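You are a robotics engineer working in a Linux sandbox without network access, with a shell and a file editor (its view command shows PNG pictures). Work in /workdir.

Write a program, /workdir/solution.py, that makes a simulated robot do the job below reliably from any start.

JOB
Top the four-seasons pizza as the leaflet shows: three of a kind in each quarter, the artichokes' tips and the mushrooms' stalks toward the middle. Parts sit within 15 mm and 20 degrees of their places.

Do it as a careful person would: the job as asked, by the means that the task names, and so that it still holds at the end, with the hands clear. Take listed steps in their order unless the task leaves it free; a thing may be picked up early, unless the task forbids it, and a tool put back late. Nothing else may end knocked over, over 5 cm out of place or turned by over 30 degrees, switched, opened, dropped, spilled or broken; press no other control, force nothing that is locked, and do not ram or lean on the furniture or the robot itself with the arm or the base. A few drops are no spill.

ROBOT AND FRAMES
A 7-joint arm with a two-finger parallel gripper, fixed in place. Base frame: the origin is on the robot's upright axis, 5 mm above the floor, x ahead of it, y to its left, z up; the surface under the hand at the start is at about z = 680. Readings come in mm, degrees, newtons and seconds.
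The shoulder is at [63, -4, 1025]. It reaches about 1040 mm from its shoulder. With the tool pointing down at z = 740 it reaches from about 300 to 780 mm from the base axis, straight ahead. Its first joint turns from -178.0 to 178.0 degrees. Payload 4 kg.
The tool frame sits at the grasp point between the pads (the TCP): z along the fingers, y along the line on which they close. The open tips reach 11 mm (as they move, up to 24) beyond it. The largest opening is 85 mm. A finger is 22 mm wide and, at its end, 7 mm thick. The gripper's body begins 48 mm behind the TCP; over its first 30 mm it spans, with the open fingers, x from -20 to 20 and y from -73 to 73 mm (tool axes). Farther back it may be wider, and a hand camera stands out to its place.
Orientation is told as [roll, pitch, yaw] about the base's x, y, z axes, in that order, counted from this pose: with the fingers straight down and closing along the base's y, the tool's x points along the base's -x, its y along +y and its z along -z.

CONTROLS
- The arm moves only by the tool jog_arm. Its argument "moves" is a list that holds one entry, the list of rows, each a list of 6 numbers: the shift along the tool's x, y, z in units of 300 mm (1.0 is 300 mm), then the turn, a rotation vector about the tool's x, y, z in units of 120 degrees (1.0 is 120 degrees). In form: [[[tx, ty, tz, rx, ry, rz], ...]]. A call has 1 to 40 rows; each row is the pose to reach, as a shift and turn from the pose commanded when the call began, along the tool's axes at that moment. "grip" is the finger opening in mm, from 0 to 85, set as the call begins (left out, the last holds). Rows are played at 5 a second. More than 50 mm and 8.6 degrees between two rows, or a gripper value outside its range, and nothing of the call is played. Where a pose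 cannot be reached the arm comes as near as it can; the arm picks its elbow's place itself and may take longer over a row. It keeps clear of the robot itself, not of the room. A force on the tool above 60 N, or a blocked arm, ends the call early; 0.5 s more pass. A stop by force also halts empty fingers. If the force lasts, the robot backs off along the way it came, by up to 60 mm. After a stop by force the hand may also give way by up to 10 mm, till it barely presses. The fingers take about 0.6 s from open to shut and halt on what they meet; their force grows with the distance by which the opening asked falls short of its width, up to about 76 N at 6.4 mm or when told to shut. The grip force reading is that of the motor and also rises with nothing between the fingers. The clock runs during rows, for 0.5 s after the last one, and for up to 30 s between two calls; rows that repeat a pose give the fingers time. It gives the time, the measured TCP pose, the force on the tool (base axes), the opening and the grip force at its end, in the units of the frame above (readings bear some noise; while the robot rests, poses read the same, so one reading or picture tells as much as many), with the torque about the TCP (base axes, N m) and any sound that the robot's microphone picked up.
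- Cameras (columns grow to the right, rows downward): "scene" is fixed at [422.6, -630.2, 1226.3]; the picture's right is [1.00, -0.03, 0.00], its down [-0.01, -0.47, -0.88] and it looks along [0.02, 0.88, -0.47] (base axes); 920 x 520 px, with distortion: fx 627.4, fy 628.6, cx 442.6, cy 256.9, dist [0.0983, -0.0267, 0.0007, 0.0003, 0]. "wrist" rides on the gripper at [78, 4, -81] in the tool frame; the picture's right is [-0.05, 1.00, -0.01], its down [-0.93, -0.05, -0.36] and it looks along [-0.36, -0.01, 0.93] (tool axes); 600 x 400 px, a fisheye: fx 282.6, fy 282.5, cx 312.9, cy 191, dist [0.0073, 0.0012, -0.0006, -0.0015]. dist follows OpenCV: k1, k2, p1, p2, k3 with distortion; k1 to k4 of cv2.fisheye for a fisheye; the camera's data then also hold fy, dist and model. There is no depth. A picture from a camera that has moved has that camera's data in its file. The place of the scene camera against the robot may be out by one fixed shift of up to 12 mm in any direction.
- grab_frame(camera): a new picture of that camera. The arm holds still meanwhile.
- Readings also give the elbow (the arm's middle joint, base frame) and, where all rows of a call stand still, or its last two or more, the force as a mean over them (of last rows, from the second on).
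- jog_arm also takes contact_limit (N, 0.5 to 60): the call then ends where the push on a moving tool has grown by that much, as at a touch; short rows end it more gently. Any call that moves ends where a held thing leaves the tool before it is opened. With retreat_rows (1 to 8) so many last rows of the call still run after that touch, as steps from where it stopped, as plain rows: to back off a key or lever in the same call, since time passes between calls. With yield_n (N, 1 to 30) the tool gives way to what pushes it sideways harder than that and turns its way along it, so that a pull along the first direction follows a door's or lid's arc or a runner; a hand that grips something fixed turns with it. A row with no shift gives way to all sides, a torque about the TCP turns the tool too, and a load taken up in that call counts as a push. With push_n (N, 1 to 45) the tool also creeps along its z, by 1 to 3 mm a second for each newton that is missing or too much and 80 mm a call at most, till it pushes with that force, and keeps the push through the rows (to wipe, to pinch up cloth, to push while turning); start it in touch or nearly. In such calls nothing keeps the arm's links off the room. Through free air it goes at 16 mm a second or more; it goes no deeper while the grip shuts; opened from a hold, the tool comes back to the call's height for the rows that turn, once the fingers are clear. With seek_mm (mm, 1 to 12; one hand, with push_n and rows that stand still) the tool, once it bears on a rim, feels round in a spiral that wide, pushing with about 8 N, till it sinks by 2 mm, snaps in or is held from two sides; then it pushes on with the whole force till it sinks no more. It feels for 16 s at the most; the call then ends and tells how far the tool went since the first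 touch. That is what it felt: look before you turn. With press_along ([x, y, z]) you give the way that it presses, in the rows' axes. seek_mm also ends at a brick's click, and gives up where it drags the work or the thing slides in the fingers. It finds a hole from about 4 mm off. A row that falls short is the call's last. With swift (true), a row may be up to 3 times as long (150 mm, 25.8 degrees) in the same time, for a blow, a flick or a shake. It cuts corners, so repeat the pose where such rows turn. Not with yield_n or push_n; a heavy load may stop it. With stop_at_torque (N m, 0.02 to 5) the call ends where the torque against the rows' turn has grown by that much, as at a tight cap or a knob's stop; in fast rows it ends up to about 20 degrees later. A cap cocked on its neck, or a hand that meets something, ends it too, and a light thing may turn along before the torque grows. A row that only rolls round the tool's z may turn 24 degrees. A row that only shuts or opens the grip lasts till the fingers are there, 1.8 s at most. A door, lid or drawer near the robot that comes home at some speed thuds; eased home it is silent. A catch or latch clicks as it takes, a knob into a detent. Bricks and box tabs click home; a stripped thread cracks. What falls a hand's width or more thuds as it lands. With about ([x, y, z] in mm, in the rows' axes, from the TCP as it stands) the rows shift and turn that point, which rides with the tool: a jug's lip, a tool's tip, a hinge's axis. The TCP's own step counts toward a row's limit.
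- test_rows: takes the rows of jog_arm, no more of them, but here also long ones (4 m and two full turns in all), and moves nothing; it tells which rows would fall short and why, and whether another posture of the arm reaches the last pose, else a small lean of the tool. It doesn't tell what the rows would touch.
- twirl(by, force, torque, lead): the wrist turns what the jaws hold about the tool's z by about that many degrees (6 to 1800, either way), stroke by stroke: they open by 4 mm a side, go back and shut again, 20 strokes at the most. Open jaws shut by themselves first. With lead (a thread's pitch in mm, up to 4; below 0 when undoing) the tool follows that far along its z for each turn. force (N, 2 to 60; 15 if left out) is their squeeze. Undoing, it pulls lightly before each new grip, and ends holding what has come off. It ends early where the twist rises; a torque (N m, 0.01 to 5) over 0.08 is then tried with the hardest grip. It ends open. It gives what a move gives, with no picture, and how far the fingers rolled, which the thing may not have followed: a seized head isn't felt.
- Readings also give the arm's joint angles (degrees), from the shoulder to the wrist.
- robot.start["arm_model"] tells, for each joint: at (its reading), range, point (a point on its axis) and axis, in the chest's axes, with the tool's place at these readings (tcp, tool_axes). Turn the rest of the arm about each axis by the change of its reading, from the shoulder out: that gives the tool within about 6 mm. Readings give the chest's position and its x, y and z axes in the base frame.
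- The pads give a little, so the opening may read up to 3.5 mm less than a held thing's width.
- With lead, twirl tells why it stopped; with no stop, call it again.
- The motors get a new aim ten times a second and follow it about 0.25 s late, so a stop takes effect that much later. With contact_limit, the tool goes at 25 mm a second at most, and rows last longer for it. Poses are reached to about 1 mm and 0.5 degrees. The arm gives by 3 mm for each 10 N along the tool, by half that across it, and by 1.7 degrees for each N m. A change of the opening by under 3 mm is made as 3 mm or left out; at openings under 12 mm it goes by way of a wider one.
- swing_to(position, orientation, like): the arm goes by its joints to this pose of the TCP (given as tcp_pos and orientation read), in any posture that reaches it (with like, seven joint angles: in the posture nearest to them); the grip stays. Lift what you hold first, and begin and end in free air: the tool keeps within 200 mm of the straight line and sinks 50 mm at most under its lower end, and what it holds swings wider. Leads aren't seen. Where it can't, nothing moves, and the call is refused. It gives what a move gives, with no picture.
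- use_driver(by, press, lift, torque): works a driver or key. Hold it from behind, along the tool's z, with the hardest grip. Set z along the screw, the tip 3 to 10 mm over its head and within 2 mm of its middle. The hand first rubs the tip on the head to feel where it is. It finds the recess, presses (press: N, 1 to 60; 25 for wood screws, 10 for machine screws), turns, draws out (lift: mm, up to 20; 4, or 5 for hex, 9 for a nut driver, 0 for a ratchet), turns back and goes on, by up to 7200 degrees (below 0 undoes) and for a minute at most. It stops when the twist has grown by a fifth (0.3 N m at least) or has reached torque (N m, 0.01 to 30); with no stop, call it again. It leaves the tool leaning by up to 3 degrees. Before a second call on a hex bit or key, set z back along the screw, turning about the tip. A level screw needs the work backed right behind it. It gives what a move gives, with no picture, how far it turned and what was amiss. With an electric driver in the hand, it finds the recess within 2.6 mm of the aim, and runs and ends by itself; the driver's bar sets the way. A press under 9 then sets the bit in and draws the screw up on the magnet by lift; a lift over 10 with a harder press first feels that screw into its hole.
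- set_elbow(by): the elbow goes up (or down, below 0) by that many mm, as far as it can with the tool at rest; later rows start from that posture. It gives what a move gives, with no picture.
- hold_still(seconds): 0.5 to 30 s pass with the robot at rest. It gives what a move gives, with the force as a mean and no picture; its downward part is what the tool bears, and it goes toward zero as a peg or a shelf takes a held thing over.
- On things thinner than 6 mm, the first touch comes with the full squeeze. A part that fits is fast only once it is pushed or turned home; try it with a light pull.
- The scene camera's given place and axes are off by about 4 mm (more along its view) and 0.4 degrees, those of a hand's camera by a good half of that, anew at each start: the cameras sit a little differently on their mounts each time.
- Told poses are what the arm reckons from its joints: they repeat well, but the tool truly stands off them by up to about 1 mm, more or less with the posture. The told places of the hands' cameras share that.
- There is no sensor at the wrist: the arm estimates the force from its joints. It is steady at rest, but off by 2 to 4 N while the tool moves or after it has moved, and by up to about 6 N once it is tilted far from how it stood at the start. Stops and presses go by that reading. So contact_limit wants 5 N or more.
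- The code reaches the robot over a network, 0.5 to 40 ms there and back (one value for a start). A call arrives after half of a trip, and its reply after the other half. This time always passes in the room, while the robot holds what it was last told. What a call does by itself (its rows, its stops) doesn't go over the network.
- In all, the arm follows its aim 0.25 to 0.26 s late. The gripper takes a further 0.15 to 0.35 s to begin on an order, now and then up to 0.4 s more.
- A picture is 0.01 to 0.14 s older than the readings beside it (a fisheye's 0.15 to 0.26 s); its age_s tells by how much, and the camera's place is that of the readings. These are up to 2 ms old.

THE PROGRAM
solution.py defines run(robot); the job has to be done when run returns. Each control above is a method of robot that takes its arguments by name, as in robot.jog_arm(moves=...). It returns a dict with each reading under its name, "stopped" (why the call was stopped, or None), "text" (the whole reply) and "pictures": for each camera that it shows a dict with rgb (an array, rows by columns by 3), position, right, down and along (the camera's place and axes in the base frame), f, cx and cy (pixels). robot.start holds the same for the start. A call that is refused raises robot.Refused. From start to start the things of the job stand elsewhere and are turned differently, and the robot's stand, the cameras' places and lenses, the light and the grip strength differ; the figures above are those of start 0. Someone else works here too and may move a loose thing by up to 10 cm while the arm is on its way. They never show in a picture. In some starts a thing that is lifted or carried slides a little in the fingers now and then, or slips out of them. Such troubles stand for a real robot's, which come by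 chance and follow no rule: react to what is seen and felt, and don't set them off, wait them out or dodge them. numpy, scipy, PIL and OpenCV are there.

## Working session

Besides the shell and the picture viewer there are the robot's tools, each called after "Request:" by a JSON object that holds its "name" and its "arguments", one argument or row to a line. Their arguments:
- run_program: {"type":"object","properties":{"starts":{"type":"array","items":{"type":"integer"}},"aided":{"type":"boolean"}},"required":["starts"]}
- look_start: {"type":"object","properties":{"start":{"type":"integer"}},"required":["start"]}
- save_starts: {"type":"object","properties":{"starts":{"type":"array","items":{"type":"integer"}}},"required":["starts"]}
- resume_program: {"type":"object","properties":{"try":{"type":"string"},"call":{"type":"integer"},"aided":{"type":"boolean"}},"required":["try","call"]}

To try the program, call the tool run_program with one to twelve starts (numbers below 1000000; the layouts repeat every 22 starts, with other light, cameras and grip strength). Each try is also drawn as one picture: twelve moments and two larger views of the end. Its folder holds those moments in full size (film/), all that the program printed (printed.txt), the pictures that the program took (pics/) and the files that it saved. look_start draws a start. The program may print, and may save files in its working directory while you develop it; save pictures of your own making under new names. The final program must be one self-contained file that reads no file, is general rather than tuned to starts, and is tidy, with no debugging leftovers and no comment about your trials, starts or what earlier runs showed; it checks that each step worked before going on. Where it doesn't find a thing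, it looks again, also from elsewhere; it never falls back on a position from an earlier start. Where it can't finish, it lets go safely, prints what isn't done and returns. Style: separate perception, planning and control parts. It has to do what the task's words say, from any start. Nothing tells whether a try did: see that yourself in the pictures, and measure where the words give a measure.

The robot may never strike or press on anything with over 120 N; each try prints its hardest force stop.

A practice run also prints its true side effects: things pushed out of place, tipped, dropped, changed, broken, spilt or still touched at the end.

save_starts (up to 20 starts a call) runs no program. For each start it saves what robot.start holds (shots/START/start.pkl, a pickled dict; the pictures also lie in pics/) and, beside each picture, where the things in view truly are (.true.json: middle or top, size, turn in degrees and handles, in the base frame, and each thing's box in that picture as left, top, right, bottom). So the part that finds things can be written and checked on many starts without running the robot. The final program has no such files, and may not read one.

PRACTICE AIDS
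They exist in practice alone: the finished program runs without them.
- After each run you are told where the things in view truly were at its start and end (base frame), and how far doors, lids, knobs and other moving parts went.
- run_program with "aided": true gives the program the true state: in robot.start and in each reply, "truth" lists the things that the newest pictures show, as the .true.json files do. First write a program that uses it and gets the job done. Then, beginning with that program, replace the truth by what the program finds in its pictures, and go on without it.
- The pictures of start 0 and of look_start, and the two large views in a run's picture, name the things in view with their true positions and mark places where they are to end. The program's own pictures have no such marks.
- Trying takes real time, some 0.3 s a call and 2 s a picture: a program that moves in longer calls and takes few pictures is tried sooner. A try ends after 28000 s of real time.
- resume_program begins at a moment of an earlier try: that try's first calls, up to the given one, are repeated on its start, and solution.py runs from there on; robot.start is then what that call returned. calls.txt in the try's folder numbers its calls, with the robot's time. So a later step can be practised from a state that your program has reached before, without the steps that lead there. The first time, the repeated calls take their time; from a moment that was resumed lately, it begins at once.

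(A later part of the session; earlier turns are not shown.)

```bash
cd /workdir && wc -l dev/src/*.py && cat dev/src/80_cook.py
```

```text
  110 dev/src/00_head.py
  215 dev/src/10_models.py
  135 dev/src/20_view.py
  108 dev/src/30_pizza.py
   79 dev/src/35_relief.py
  149 dev/src/40_parts.py
   60 dev/src/45_leaflet.py
  100 dev/src/50_arm_model.py
  110 dev/src/55_space.py
  140 dev/src/60_transfer.py
   96 dev/src/70_arm.py
  399 dev/src/80_cook.py
 1701 total
class Mishap(Exception):
    """A step didn't work out; the part has to be looked at again."""


class Unfinished(Exception):
    """The job can't go on."""


class Cook:
    """The job from start to end, and what is known about the table."""
    ATTEMPTS = 8            # For one place in one round.
    SURVEYS = 3
    NEAT = (6.0, 10.0)      # A part that sits worse than this (mm, degrees) is set again.
    FAIR = (11.0, 16.0)     # This will do in the last check, or if it can't be set better.
    PAIR = [(0, -40), (0, 40)]
    SQUARE = [(-45, -55), (-45, 55), (65, 55), (65, -55)]

    def __init__(self, robot):
        self.arm = Arm(robot)
        self.first_view = View(robot.start["pictures"]["wrist"], self.arm.hand, self.arm.opening)
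        self.reach = Reach(robot.start)
        self.space = Space(self.reach, self.first_view)
        self.side = 1 if self.arm.joints[6] > 0 else -1
        self.pizza = None
        self.places, self.parts, self.doubts = [], [], []
        self.holding = False
        self.surveys = 0

    def top_pizza(self):
        self.find_pizza()
        views = self.survey_table()
        self.remeasure_pizza(measure_pizza)
        self.read_leaflet(views)
        for tolerance in (self.NEAT, self.FAIR, self.FAIR):
            for place in self.places:
                self.fill(place, tolerance)
            self.inspect()
            if not self.empty_places():
                return

    def empty_places(self):
        return [place for place in self.places if not self.filled(place, self.FAIR)]

    def filled(self, place, tolerance):
        return any(place.holds(self.pizza, part, tolerance) for part in self.parts)

    # Moving

    def move(self, path, opening=None):
        """Go through poses that end in free air, where the hand stands as it was told."""
        if path is None:
            raise Mishap("there is no free way")
        arrived = self.arm.follow(path, opening)
        self.arm.commanded = self.arm.hand
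        if not arrived:
            raise Mishap("a move ended early")

    def travel(self, goal, opening=None):
        if self.arm.tangled:
            self.untangle()
        self.move(self.space.route(self.arm.commanded, goal), opening)

    def lower(self, goal):
        """Go down to a pose, slowly at the end, or to just over what the hand meets.

        Gives the height that is left.
        """
        for limit in (TOUCH_FORCE, TOUCH_FORCE + 3):
            height = self.arm.commanded.point[Z] - goal.point[Z]
            rises = [height] + [rise for rise in (10, 7.5, 5.5, 4, 2.5, 1.2, 0) if rise < height]
            arrived = self.arm.follow([goal.shifted(rise * UP) for rise in rises], contact_limit=limit)
            left = self.arm.hand.point[Z] - goal.point[Z]
            if arrived and left < 0.9:
                return 0.0
            self.move([goal.shifted((left + 4) * UP)])
            if left < HOVER - 7:
                break
        self.move([goal.shifted((left + 0.5) * UP)])
        return left + 0.5

    def rise(self):
        start = self.arm.commanded
        self.move([self.reach.eased(start.shifted(rise * UP)) for rise in (3, 9, 18, HOVER + 4)])

    def let_go(self):
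        self.arm.follow([], self.arm.opening + LET_GO + 1, rest=4)
        self.holding = False

    def withdraw(self):
        """Put down what is held, where the hand is, and lift the hand clear."""
        if self.holding:
            hand = self.arm.commanded
            with contextlib.suppress(Mishap):
                self.lower(Hand(np.r_[hand.point[:2], self.space.relief.table + 28], hand.axes))
            self.let_go()
        if self.space.relief and self.arm.hand.point[Z] < self.pizza[Z] + 100:
            with contextlib.suppress(Mishap):
                self.rise()

    def untangle(self):
        """High over the table, swing a tangled arm back into its usual posture."""
        hand = self.arm.commanded
        high = np.r_[hand.point[:2], self.pizza[Z] + SURVEY_HEIGHT]
        self.arm.follow([Hand(high, hand.axes)])
        out = self.reach.outward(high)
        for lean in (30, 55, 0):
            goal = self.reach.eased(hand_at(high, out + 180, -lean * heading(out + 90)[:2]))
            if self.arm.swing(goal, self.reach.joints(goal)[0]):
                return

    # Looking

    def look_from(self, hands):
        views = []
        for hand in hands:
            self.travel(hand)
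            views.append(self.arm.look())
        return views

    def look_at(self, target, distance, offsets, toward=None):
        for stretch in (1.0, 1.25, 1.6):
            hands = self.space.viewpoints(target, distance * stretch, offsets, self.arm.hand, toward)
            if hands:
                return self.look_from(hands)
        raise Mishap("there is no room to look")

    def swing_to(self, goal):
        """Rise to a pose's height and go there, with the elbow up."""
        hand = self.arm.commanded
        self.move([self.reach.eased(hand.shifted(UP * max(0, goal.point[Z] - hand.point[Z])))])
        if not self.arm.swing(goal, self.reach.joints(goal)[0]):
            self.move(self.reach.line(self.arm.commanded, goal))

    def find_pizza(self):
        view = self.first_view
        for direction in (0, 45, -45, None):
            pizza, rating = spot_pizza(view)
            if rating > SURE:
                out = self.reach.outward(pizza)
                hands = [self.space.looking_down(pizza[:3] + SURVEY_HEIGHT * UP + aside * self.side
                                                 * heading(out + 90), out - 90 * self.side)
                         for aside in (-15, 95)]
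                self.swing_to(hands[0])
                views = [self.arm.look()] + self.look_from(hands[1:])
                error = mount_error(views)
                self.arm.mount_error += error
                for view in views:
                    view.position += view.hand.axes @ error
                self.pizza, rating = measure_pizza(views)
                if rating > SURE:
                    return
            if direction is not None:
                camera = 520 * heading(direction) + (self.first_view.position[Z] + 100) * UP
                self.swing_to(self.space.looking_down(camera, direction - 90 * self.side))
                view = self.arm.look()
        raise Unfinished("the pizza wasn't found")

    def remeasure_pizza(self, measure):
        """Measure the pizza from close by, and give the pictures."""
        for distance in (270, 400):
            with contextlib.suppress(Mishap):
                views = self.look_at(self.pizza, distance, self.PAIR)
                pizza, rating = measure(views)
                if rating > SURE and abs(pizza[Z] - self.pizza[Z]) < 12:
                    self.pizza = pizza
                    return views
        raise Unfinished("the pizza is lost from sight")

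    def survey_table(self):
        """Map the tall things on the table and find the toppings that aren't known."""
        self.surveys += 1
        rows = [self.look_from(row) for row in self.space.survey(self.pizza, self.side)]
        pairs = [pair for row in rows for pair in zip(row, row[1:])]
        self.space.relief = Relief(pairs, self.pizza, self.pizza[Z] - SAUCE_OVER_TABLE)
        views = [view for row in rows for view in row]
        self.add_parts(views, self.pizza, 720)
        return views

    def add_parts(self, views, middle, half):
        """Take the likeliest new toppings in the pictures till three of each kind are known."""
        def short(kind):
            return sum(part.kind is kind for part in self.parts) < len(PLACES[0])

        def doubted(part):
            return sum(old.kind is part.kind and gap(old.pose, part.pose) < 12 for old in self.doubts)

        like = pose_vector(*middle[:2], self.pizza[Z] - 7, 0, self.pizza[SIZE], USUAL_TALL)
        found = find_parts(views, list(filter(short, KINDS)), like, half, self.space.relief)
        for part in sorted(found, key=lambda part: 0.15 * doubted(part) - part.score):
            if short(part.kind) and doubted(part) < 2 and all(gap(part.pose, known.pose) > 14
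                                                              for known in self.parts):
                self.parts.append(part)

    def search_for(self, part, came_from=None):
        """Look round the spot where a part no longer is, and back along the way it came."""
        self.parts.remove(part)
        known = len(self.parts)
        end = part.pose if came_from is None else came_from
        for point in np.linspace(part.pose[:2], end[:2], int(gap(part.pose, end) / 260 + 1.7)):
            spot = np.r_[point, self.pizza[Z]]
            with contextlib.suppress(Mishap):
                self.add_parts(self.look_at(spot, 270, self.SQUARE), spot, 190)
            if any(new.kind is part.kind for new in self.parts[known:]):
                return

    def read_leaflet(self, views):
        drawing = find_drawing(views, self.space.relief)
        if drawing is None:
            self.side = -self.side
            drawing = find_drawing(self.survey_table(), self.space.relief)
        if drawing is None:
            raise Unfinished("the leaflet wasn't found")
        front = heading(drawing[YAW] - 90)
        for distance, steepness in ((190, 1.5), (260, 1.2)):
            close = self.look_at(drawing, distance, [(0, 0), (10, 10)], unit(front + steepness * UP))
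            quarters, pattern, rating = read_drawing(close, drawing)
            if rating > SURE:
                self.pizza[YAW] = drawing[YAW] + wrap(self.pizza[YAW] - drawing[YAW], 90)
                self.places = [Place(kind, spot) for kind in KINDS for spot in PLACES[quarters.index(kind)]]
                return
        raise Unfinished("the leaflet couldn't be read")

    def examine(self, part):
        """Measure a part from close by, and give the pictures."""
        views = self.look_at(part.pose, 185, self.PAIR)
        seen = measure_part(views, part)
        if seen.score < part.kind.sure or not -8 < seen.pose[Z] - self.space.relief.table < 40:
            self.doubts.append(part)
            self.search_for(part)
            raise Mishap("it wasn't where it had been seen")
        part.pose, part.score = seen.pose, seen.score
        return views

    def confirm(self, part, shift, turn):
        """See that a part lies about where it should, between the open fingers."""
        seen = track(self.arm.look(), part, shift, turn)
        if seen.score < part.kind.sure:
            raise Mishap("it wasn't between the fingers")
        part.pose = seen.pose

    def inspect(self):
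        """Measure the pizza and all that lies on it anew."""
        before = self.pizza
        views = self.remeasure_pizza(lambda views: follow_pizza(views, before))
        lost = []
        for part in [part for part in self.parts if on_pizza(part.pose, before)]:
            part.pose = carried(part.pose, *(hand_at(pose[:3], pose[YAW]) for pose in (before, self.pizza)))
            seen = max((track(view, part, 6, 15) for view in views), key=lambda found: found.score)
            if seen.score < LIKELY:
                lost.append(part)
            elif gap(seen.pose, part.pose) > 3 or part.kind is not HAM:
                part.pose = seen.pose
        for part in lost:
            with contextlib.suppress(Mishap):
                self.examine(part)

    # Handling

    def fill(self, place, tolerance):
        failed, settings = [], 0
        for _ in range(self.ATTEMPTS):
            if self.filled(place, tolerance if settings < 3 else self.FAIR):
                return
            try:
                part = self.choose(place)
                if part is None:
                    return
                views = self.examine(part)
                if place.holds(self.pizza, part, tolerance):
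                    return
                others = [other for other in self.parts if other is not part]
                transfer = plan_transfer(self.space, part, place.pose(self.pizza, part), self.pizza,
                                         others, Clutter(views, part), failed)
                if transfer is None:
                    part.score -= 1
                    raise Mishap("it is out of reach")
                self.take(part, transfer, failed)
                self.set_down(part, place, transfer.extra_turn)
                settings += 1
            except Mishap as mishap:
                print(f"{place.kind.name}: {mishap}")
                self.withdraw()

    def choose(self, place):
        """The part for a place: one astray on the pizza first, else the one seen best."""
        def spare():
            return [part for part in self.parts if part.kind is place.kind
                    and not any(other.holds(self.pizza, part, self.FAIR)
                                for other in self.places if other is not place)]

        if not spare() and self.surveys < self.SURVEYS:
            self.side = -self.side
            self.survey_table()
        return max(spare(), key=lambda part: on_pizza(part.pose, self.pizza) + part.score, default=None)

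    def take(self, part, transfer, failed):
        """Grip a part; where a finger meets the rim of its dish, grip it above the rim."""
        grasp, _ = grasp_pose(part, *transfer.way)
        self.travel(self.reach.eased(grasp.shifted(HOVER * UP)), transfer.opening)
        self.confirm(part, 4.5, 0)
        grasp, width = grasp_pose(part, *transfer.way)
        # The fingers grow longer as they close, so the open ones feel ahead by that much.
        growth = tip_reach(width) - tip_reach(transfer.opening)
        left = self.lower(grasp.shifted(-growth * UP))
        try:
            if part.kind.tip_height + left > part.kind.height - 1:
                raise Mishap("a finger met something beside it")
            self.move([grasp.shifted(left * UP)])
            self.confirm(part, 4.5, 0)
            self.grip(part, transfer.opening)
        except Mishap:
            failed.append(grasp)
            raise

    def grip(self, part, opening):
        """Close lightly on a part, a little further each time, till the fingers feel it.

        They open in between, because they make no small steps.
        """
        middle, width = between_pads(part, self.arm.hand)
        for squeeze in part.kind.squeeze + 0.35 * np.arange(10):
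            steady = self.arm.follow([], width - squeeze, rest=4)
            force = self.arm.feel()
            if force > (HOLDING_FORCE if steady else FELT_FORCE):
                self.holding = True
                part.pose[:3] -= middle * self.arm.hand.axes[:, 1]
                return
            self.arm.follow([], opening, rest=4)
            if not steady:
                break
        raise Mishap("the fingers closed on nothing")

    def carry(self, part, goal):
        """Carry a part to over a goal and see how it lies in the fingers. Gives the picture."""
        before = self.arm.hand
        over = self.reach.eased(hand_to_bring(part.pose, before, goal).shifted(HOVER * UP))
        there = False
        with contextlib.suppress(Mishap):
            if before.point[Z] < self.pizza[Z] + 45:
                self.rise()
            self.travel(over)
            there = True
        part.pose = carried(part.pose, before, self.arm.hand)
        view = self.arm.look()
        seen = track(view, part, 9, 30)
        if (seen.score < part.kind.sure or not there) and self.arm.feel() < FELT_FORCE:
            self.holding = False
            self.search_for(part, before.point)
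            raise Mishap("it slipped out of the fingers")
        if seen.score > part.kind.sure:
            part.pose = seen.pose
        return view if there else None

    def set_down(self, part, place, extra_turn):
        for _ in range(3):
            goal = place.pose(self.pizza, part) + pose_vector(yaw=extra_turn)
            view = self.carry(part, goal)
            if view is not None and pizza_in_place(view, self.pizza):
                break
            if view is not None:
                before = self.arm.hand
                self.parts.remove(part)
                try:
                    self.inspect()
                finally:
                    part.pose = carried(part.pose, before, self.arm.hand)
                    self.parts.append(part)
        else:
            raise Mishap("its place wasn't reached")

        before = self.arm.hand
        release = hand_to_bring(part.pose, before, goal)
        fingers = release.to_world(finger_points(self.arm.opening + LET_GO + 1))
        self.lower(release.shifted(max(0.8, headroom(fingers, self.pizza)) * UP))
        part.pose = carried(part.pose, before, self.arm.hand)
        part.pose[Z] = self.pizza[Z]
        self.let_go()
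        self.rise()
        try:
            self.confirm(part, 9, 15)
        except Mishap:
            self.examine(part)


def run(robot):
    cook = Cook(robot)
    try:
        cook.top_pizza()
    except (Mishap, Unfinished, robot.Refused) as trouble:
        print(f"Stopped: {trouble}.")
        with contextlib.suppress(Mishap, robot.Refused):
            cook.withdraw()
    missing = [place.kind.name for place in cook.empty_places()]
    if not cook.places:
        print("Not done: no topping is on the pizza.")
    elif missing:
        print("Not done: these places are empty or off: " + ", ".join(missing) + ".")
    else:
        print("All twelve toppings are in their places.")
```

```bash
cd /workdir && cat dev/src/00_head.py dev/src/10_models.py dev/src/70_arm.py
```

```text
"""Top a four-seasons pizza as its leaflet shows.

The hand camera finds the pizza, reads the leaflet, maps what stands on the table and
locates the toppings. Each topping is measured from close by, gripped, checked in the
fingers, set down and checked on the pizza. Lengths are in mm, angles in degrees.
"""
import contextlib
import itertools
from dataclasses import dataclass
from functools import cached_property

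import cv2
import numpy as np
from scipy import ndimage
from scipy.spatial.distance import cdist
from scipy.spatial.transform import Rotation

# ----------------------------------------------------------------------------------------
# Geometry
# ----------------------------------------------------------------------------------------

UP = np.array([0.0, 0.0, 1.0])
POINTING_DOWN = np.diag([-1.0, 1.0, -1.0])

# A thing's pose is a vector: the middle of its foot, its turn, its width and height as
# multiples of its model's, and its lean as a level rotation vector.
X, Y, Z, YAW, SIZE, TALL, LEAN_X, LEAN_Y = range(8)


def pose_vector(x=0.0, y=0.0, z=0.0, yaw=0.0, size=0.0, tall=0.0, lean=(0.0, 0.0)):
    return np.array([x, y, z, yaw, size, tall, *lean], float)


def wrap(angle, period=360.0):
    return (angle + period / 2) % period - period / 2


def unit(vector):
    return vector / (np.linalg.norm(vector, axis=-1, keepdims=True) + 1e-9)


def heading(angle):
    return np.array([np.cos(np.radians(angle)), np.sin(np.radians(angle)), 0.0])


def bearing(vector):
    return np.degrees(np.arctan2(vector[1], vector[0]))


def gap(a, b):
    """Level distance between two points or poses."""
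    return float(np.hypot(a[0] - b[0], a[1] - b[1]))


def turned(yaw, lean=(0.0, 0.0)):
    """Rotation matrices: a turn about the vertical, then a lean."""
    yaw, lean = np.asarray(yaw, float), np.asarray(lean, float)
    lean = np.concatenate([lean, np.zeros_like(lean[..., :1])], -1)
    return (Rotation.from_rotvec(lean, degrees=True)
            * Rotation.from_rotvec(yaw[..., None] * UP, degrees=True)).as_matrix()


def yaw_and_lean(matrix):
    """The inverse of turned()."""
    axis = np.cross(UP, matrix[:, 2])
    lean = unit(axis)[:2] * np.degrees(np.arctan2(np.linalg.norm(axis), matrix[2, 2]))
    return bearing(turned(0.0, lean).T @ matrix[:, 0]), lean


def to_world(pose, points):
    """Points of a model, placed at a pose."""
    scaled = np.asarray(points, float) * pose[[SIZE, SIZE, TALL]]
    return pose[:3] + scaled @ turned(pose[YAW], pose[LEAN_X:]).T


def plane_grid(middle, half, step, across=(1.0, 0.0, 0.0), along=(0.0, 1.0, 0.0)):
    """A square of points on a plane; columns run `across` and rows `along`."""
    ticks = np.arange(-round(half / step), round(half / step) + 1) * step
    return (np.asarray(middle) + ticks[None, :, None] * np.asarray(across)
            + ticks[:, None, None] * np.asarray(along)).astype(np.float32)


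@dataclass
class Hand:
    """A pose of the tool: its grasp point and its axes as columns."""
    point: np.ndarray
    axes: np.ndarray

    def shifted(self, by):
        return Hand(self.point + by, self.axes)

    def to_world(self, points):
        return self.point + np.asarray(points, float) @ self.axes.T


def carried(pose, before, after):
    """The pose of a held thing after the hand has gone from `before` to `after`."""
    change = after.axes @ before.axes.T
    moved = pose.copy()
    moved[:3] = after.point + change @ (pose[:3] - before.point)
    moved[YAW], moved[LEAN_X:] = yaw_and_lean(change @ turned(pose[YAW], pose[LEAN_X:]))
    return moved


def hand_to_bring(pose, hand, goal):
    """The hand pose that brings a thing held at `pose` to `goal`."""
    change = turned(goal[YAW], goal[LEAN_X:]) @ turned(pose[YAW], pose[LEAN_X:]).T
    return Hand(goal[:3] + change @ (hand.point - pose[:3]), change @ hand.axes)


# ----------------------------------------------------------------------------------------
# Models of the gripper, the pizza and the toppings (for a pizza 290 mm across)
# ----------------------------------------------------------------------------------------

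FULLY_OPEN = 85.0
FINGER_HALF_WIDTH = 11.0
FINGER_THICKNESS = 7.0

SAUCE_RADIUS = 116.0
TIN_RADIUS = 157.5
STRIP_HALF_WIDTH = 3.7
STRIP_HEIGHT = 5.0
CRUST_HEIGHT = 11.0
CHEESE_THICKNESS = 0.5
SAUCE_OVER_TABLE = 12.0
USUAL_TALL = 0.95
SAUCE_GRID = plane_grid((0, 0, 0), 120, 1.0)
PLACES = np.array([np.array([(32, 32, 0), (32, 80, 0), (80, 32, 0)]) @ turned(quarter).T
                   for quarter in (0, 90, 180, 270)])

# Weights on a picture's channels (brightness, red over green, green over blue).
BRIGHT = (1.0, 0.0, 0.0)
RED = (0.0, 1.0, 0.0)
GREEN = (0.0, -1.0, 0.7)
PINK = (0.0, 1.0, -0.7)


def tip_reach(opening):
    """How far the fingertips stand beyond the grasp point; they swing on 57 mm links."""
    return 11.0 + 0.93 * (np.sqrt(57.15 ** 2 - (opening / 2 - 4.9) ** 2) - 43.0)


def finger_blocks(opening):
    """Corner points, in the tool frame, of convex blocks that cover the fingers."""
    inner, tip = opening / 2, tip_reach(opening)
    sections = [(12, inner - 0.5, inner + 9, tip + 1), (13, inner - 0.5, inner + 16, tip - 12),
                (14, inner - 0.5, inner + 18, tip - 32), (21, inner - 3, inner + 38, tip - 40),
                (21, 2, 75, -70)]
    for side in (1, -1):
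        for pair in zip(sections, sections[1:]):
            yield np.array([(x, side * y, z) for half, near, far, z in pair
                            for x in (-half, half) for y in np.linspace(near, far, 3)])


def finger_points(opening):
    """Points, in the tool frame, that fill the ends of both fingers; the tips come first."""
    return np.array([(x, side * (opening / 2 + y), tip_reach(opening) - back)
                     for back in (0, 4, 8, 13, 19, 27, 36) for side in (1, -1)
                     for x in np.linspace(-FINGER_HALF_WIDTH, FINGER_HALF_WIDTH, 7)
                     for y in np.linspace(0, FINGER_THICKNESS * (1 if back < 12 else 2), 3)])


def arc(radius_x, radius_y, start=0.0, end=360.0, x=0.0, count=40):
    angles = np.radians(np.linspace(start, end, count))
    return np.c_[x + radius_x * np.cos(angles), radius_y * np.sin(angles)]


def at_height(points, z):
    points = np.asarray(points, float)
    return np.c_[points, np.full(len(points), z)]


def on_page(points):
    """Points as seen from above, drawn on an upright page."""
    return points[..., :2] @ np.array([(1.0, 0.0, 0.0), (0.0, 0.0, 1.0)])


def mirrored(points):
    """Points with y >= 0, followed by their mirror images in reverse order."""
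    points = np.asarray(points, float)
    return np.r_[points, points[::-1] * (1, -1)]


def edge(line, z, spacing=2.0, foot=False):
    """Rows of (point, direction, foot) along an anticlockwise line at one height.

    A foot edge shows only where the wall above it faces the camera.
    """
    line = at_height(line, z)
    run = np.r_[0, np.cumsum(np.linalg.norm(np.diff(line, axis=0), axis=1))]
    stops = np.linspace(0, run[-1], max(2, round(run[-1] / spacing) + 1))
    points = np.stack([np.interp(stops, run, column) for column in line.T], 1)
    return np.c_[(points[1:] + points[:-1]) / 2, unit(np.diff(points, axis=0)),
                 np.full(len(points) - 1, float(foot))]


@dataclass
class Shape:
    """How a thing looks: its edges, and contrasts given as (channel, high, low points)."""
    edges: np.ndarray
    contrasts: list
    radii: tuple = None     # An ellipsoid's; its points then lie in the plane of its outline.


@dataclass(eq=False)
class Kind:
    """A kind of topping. Its model's x axis is to point at the middle of the pizza."""
    name: str
    shapes: list            # How it looks from close by and, where that differs, from afar.
    outline: np.ndarray
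    height: float
    period: float           # The turn after which it looks the same.
    grips: list             # Closing directions from its x axis, each with a cost.
    tip_height: float       # Of the gripping fingertips over its foot.
    squeeze: float          # By how much the fingers first close beyond its width.
    sure: float             # The least score at which a close picture counts as showing it.

    @cached_property
    def footprint(self):
        return edge(self.outline, 0, 1.0)[:, :3]

    @cached_property
    def body(self):
        """Points that fill it."""
        return np.vstack([edge(self.outline * share, self.height * level, 3.0)[:, :3]
                          for share in (1, 0.7, 0.35) for level in (0.3, 0.65, 1)])


def artichoke():
    def layer(length, width):
        return (outline + (22, 0)) * (length, width) - (21.3, 0)

    outline = mirrored([(22.6, 0), (22.6, 1.7), (10.5, 11.2), (-10.9, 14.2), (-20.3, 9),
                        (-22.5, 3.7)])
    edges = np.r_[edge(outline, 13), edge(outline, 0, 3.0, foot=True),
                  edge(layer(0.8, 0.73), 14.3, 6.0), edge(layer(0.52, 0.38), 16.5, 4.0)]
    leaves = edge(outline * 0.88, 13, 4.0)[:, :3]
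    around = edge(outline * (1.25, 1.4), 7, 5.0)[:, :3]
    pale = at_height(np.r_[arc(7, 3.5, x=-11, count=12), arc(3, 1, x=-11, count=5)], 16.5)
    shape = Shape(edges, [(GREEN, leaves, around), (BRIGHT, pale, leaves[leaves[:, 0] > -12])])
    return Kind("artichoke", [shape], outline, 14.0, 360.0,
                [(90, 0), (70, 5), (110, 5), (50, 9), (130, 9), (0, 12), (25, 15), (155, 15)],
                4.5, 0.0, 0.52)


def mushroom():
    top = 13.2
    cap = arc(19.1, 19.6, 90, 270, x=1.2)
    outline = np.r_[cap, [(1.2, -6.2), (17.9, -6.9), (17.9, 6.9), (1.2, 6.2), (1.2, 19.6)]]
    gill = np.array([(1.5, 14.3), (-4.2, 14.3), (-4.2, 7.4), (1.5, 7.4)])
    edges = np.r_[edge(outline, top), edge(outline, 0, 3.0, foot=True),
                  edge(gill, top), edge(gill * (1, -1), top)]
    flesh = mirrored([(x, 3) for x in range(-13, 16, 4)] + [(-8, 8), (-8, 11.5), (-11, 7)])
    gills = mirrored([(x, y) for x in (-2.6, -1.2, 0.2) for y in (9.2, 10.8, 12.4)])
    skin = arc(18.3, 18.8, 95, 265, x=1.2, count=10)
    shape = Shape(edges, [(BRIGHT, at_height(flesh, top), at_height(np.r_[gills, skin], top))])
    return Kind("mushroom", [shape], outline, top, 360.0,
                [(90, 0), (0, 1), (52, 4), (128, 4), (22, 8), (158, 8)], 4.5, 1.0, 0.55)


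def ham():
    top = 17.3

    def spiral(radius, turns):
        """A line along the rolled slice, and the heights of its wavy top."""
        along = np.linspace(turns, 0, round(32 * turns))
        circle = np.c_[-np.cos(2 * np.pi * along), np.sin(2 * np.pi * along)]
        return (radius - 4.18 * along)[:, None] * circle, top + 0.85 * np.sin(33.65 * along - 2)

    rim, groove, band = spiral(18.75, 1), spiral(15.3, 2.5), spiral(17.5, 2.9)
    tail = [(-18.75, -0.8), (-15.3, -0.8)]
    outside = np.r_[edge(*rim), edge(rim[0], 0, 3.0, foot=True)]
    edges = np.r_[outside, edge(*groove, 4.0), edge(tail, top - 1, 1.0)]
    hole = at_height(arc(0.6, 0.6, count=12) + (1.3, -0.6), top)
    close = Shape(edges, [(BRIGHT, at_height(*band), np.r_[at_height(*groove), hole])])
    body = at_height(np.r_[arc(12, 12, count=16), arc(7, 7, count=12)], top)
    far = Shape(outside, [(PINK, body, at_height(arc(23, 23), 9)), (BRIGHT, body, hole)])
    return Kind("ham rose", [close, far], arc(17.6, 17.6), top, 360.0,
                [(angle, 0) for angle in range(0, 180, 20)], 6.0, 1.1, 0.48)


def olive():
    shape = Shape(edge(arc(1, 1), 0, 0.14),
                  [(BRIGHT, at_height(arc(1.25, 1.25), 0), at_height(arc(0.8, 0.8), 0))],
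                  (14.0, 10.0, 10.0))
    return Kind("olive", [shape], arc(14, 10), 20.0, 180.0,
                [(90, 0), (0, 10)], 4.5, 0.6, 0.6)


def pizza_shapes():
    """The pizza in its tin, and as the leaflet draws it."""
    cross = [np.array([(12, y), (108, y)]) @ turned(angle)[:2, :2]
             for angle in (0, 90, 180, 270) for y in (0, STRIP_HALF_WIDTH, -STRIP_HALF_WIDTH)]
    sides = [edge(line, 2, 5.0) for index, line in enumerate(cross) if index % 3]
    edges = np.vstack([edge(arc(SAUCE_RADIUS, SAUCE_RADIUS, count=90), 1, 8.0), *sides])
    strips = np.vstack([edge(line, 4, 8.0)[:, :3] for line in cross[::3]])
    sauce = np.vstack([arc(radius, radius, 22.5, 337.5, count=8) for radius in range(30, 111, 16)])
    crust, tin = at_height(arc(128, 128), 9), at_height(arc(152, 152), 2)
    real = Shape(np.r_[edges, edge(arc(TIN_RADIUS, TIN_RADIUS, count=90), 2, 12.0)],
                 [(RED, at_height(sauce, 0), np.r_[strips, crust]), (BRIGHT, crust, tin)])
    margin = np.vstack([arc(106, 106, angle + 9, angle + 81, count=12) for angle in range(0, 360, 90)])
    drawn = Shape(np.c_[on_page(edges[:, :3]), on_page(edges[:, 3:6]), edges[:, 6]],
                  [(RED, on_page(margin), on_page(np.r_[strips, crust]))])
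    return real, drawn


def pads_shape():
    """The edges of the open finger pads, about the grasp point of a hand pointing down."""
    near, far, inner, seam, outer, tip, back = -10.3, 8.8, 41.8, 44.6, 49.6, -7.6, 27.2
    lines = np.array([((near, outer, back), (near, outer, tip)),
                      ((near, seam, back), (near, seam, tip)),
                      ((near, inner, tip), (near, outer, tip)),
                      ((near, seam, back), (near, outer, back)),
                      ((near, inner, tip), (far, inner, tip)),
                      ((far, inner, tip), (far, inner, back))])
    return Shape(np.array([np.r_[a + share * (b - a), unit(b - a), 0]
                           for a, b in np.r_[lines, lines * (1, -1, 1)]
                           for share in np.linspace(0.15, 0.85, 8)]), [])


ARTICHOKE, MUSHROOM, HAM, OLIVE = KINDS = artichoke(), mushroom(), ham(), olive()
PIZZA, DRAWN_PIZZA = pizza_shapes()
PADS = pads_shape()


# ----------------------------------------------------------------------------------------
# Control
# ----------------------------------------------------------------------------------------

ROWS_PER_CALL = 28
TOUCH_FORCE = 6.0
FELT_FORCE = 0.22       # The mean grip force that empty fingers don't reach.
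HOLDING_FORCE = 0.42    # The mean grip force that is enough to lift a topping.


class Arm:
    """The robot's controls, in poses of the base frame."""

    def __init__(self, robot):
        self.robot = robot
        self.reading = robot.start
        self.commanded = self.hand
        self.mount_error = np.zeros(3)

    @property
    def hand(self):
        turn = Rotation.from_euler("xyz", self.reading["orientation"], degrees=True)
        return Hand(np.array(self.reading["tcp_pos"], float), turn.as_matrix() @ POINTING_DOWN)

    @property
    def opening(self):
        return float(self.reading["gripper_width"])

    @property
    def joints(self):
        return np.array(self.reading["joint angles"], float)

    @property
    def tangled(self):
        """Whether the elbow has sunk aside or the wrist has flipped over."""
        _, _, swivel, _, roll, flex, _ = self.joints
        return abs(swivel) > 75 or abs(roll) > 110 or flex < 0

    def look(self):
        picture = self.robot.grab_frame(camera="wrist")["pictures"]["wrist"]
        return View(picture, self.hand, self.opening, self.mount_error)

    def feel(self):
        """The mean of several grip force readings; a light grip is within the noise of one."""
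        forces = []
        for _ in range(4):
            self.follow([], rest=1)
            forces.append(self.reading["grasp_force"])
        return float(np.mean(forces))

    def follow(self, path, opening=None, rest=2, **limits):
        """Go through the poses and rest for some rows. False if the hand falls short."""
        poses = [self.commanded]
        for goal in path:
            last = poses[-1]
            shift, turn = goal.point - last.point, turn_between(last, goal)
            count = int(max(np.linalg.norm(shift) / 47, np.linalg.norm(turn) / 8.2)) + 1
            poses += [Hand(last.point + s * shift,
                           last.axes @ Rotation.from_rotvec(s * turn, degrees=True).as_matrix())
                      for s in np.arange(1, count) / count] + [goal]
        poses = poses[1:] + poses[-1:] * rest
        if opening is not None:
            limits["grip"] = float(np.clip(opening, 0, FULLY_OPEN))
        now, later = poses[:ROWS_PER_CALL], poses[ROWS_PER_CALL:]
        origin = self.commanded
        rows = [np.r_[origin.axes.T @ (pose.point - origin.point) / 300,
                      turn_between(origin, pose) / 120].tolist() for pose in now]
        if not self._arrived(self.robot.jog_arm(moves=[rows], **limits), now[-1]):
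            return False
        limits.pop("grip", None)
        if path and not limits and abs(self.joints[2]) > 35:
            self.raise_elbow()
        return not later or self.follow(later, rest=0, **limits)

    def raise_elbow(self):
        with contextlib.suppress(self.robot.Refused):
            self._arrived(self.robot.set_elbow(by=300), self.commanded)

    def swing(self, goal, joints):
        """Go to a pose by the joints, into the given posture. False if that isn't done."""
        angles = Rotation.from_matrix(goal.axes @ POINTING_DOWN).as_euler("xyz", degrees=True)
        try:
            reading = self.robot.swing_to(position=goal.point.tolist(), orientation=angles.tolist(),
                                          like=joints.tolist())
        except self.robot.Refused:
            return False
        return self._arrived(reading, goal)

    def _arrived(self, reading, goal):
        self.reading = reading
        arrived = (not reading["stopped"] and np.linalg.norm(self.hand.point - goal.point) < 10
                   and np.linalg.norm(turn_between(self.hand, goal)) < 4)
        self.commanded = goal if arrived else self.hand
        return arrived
```

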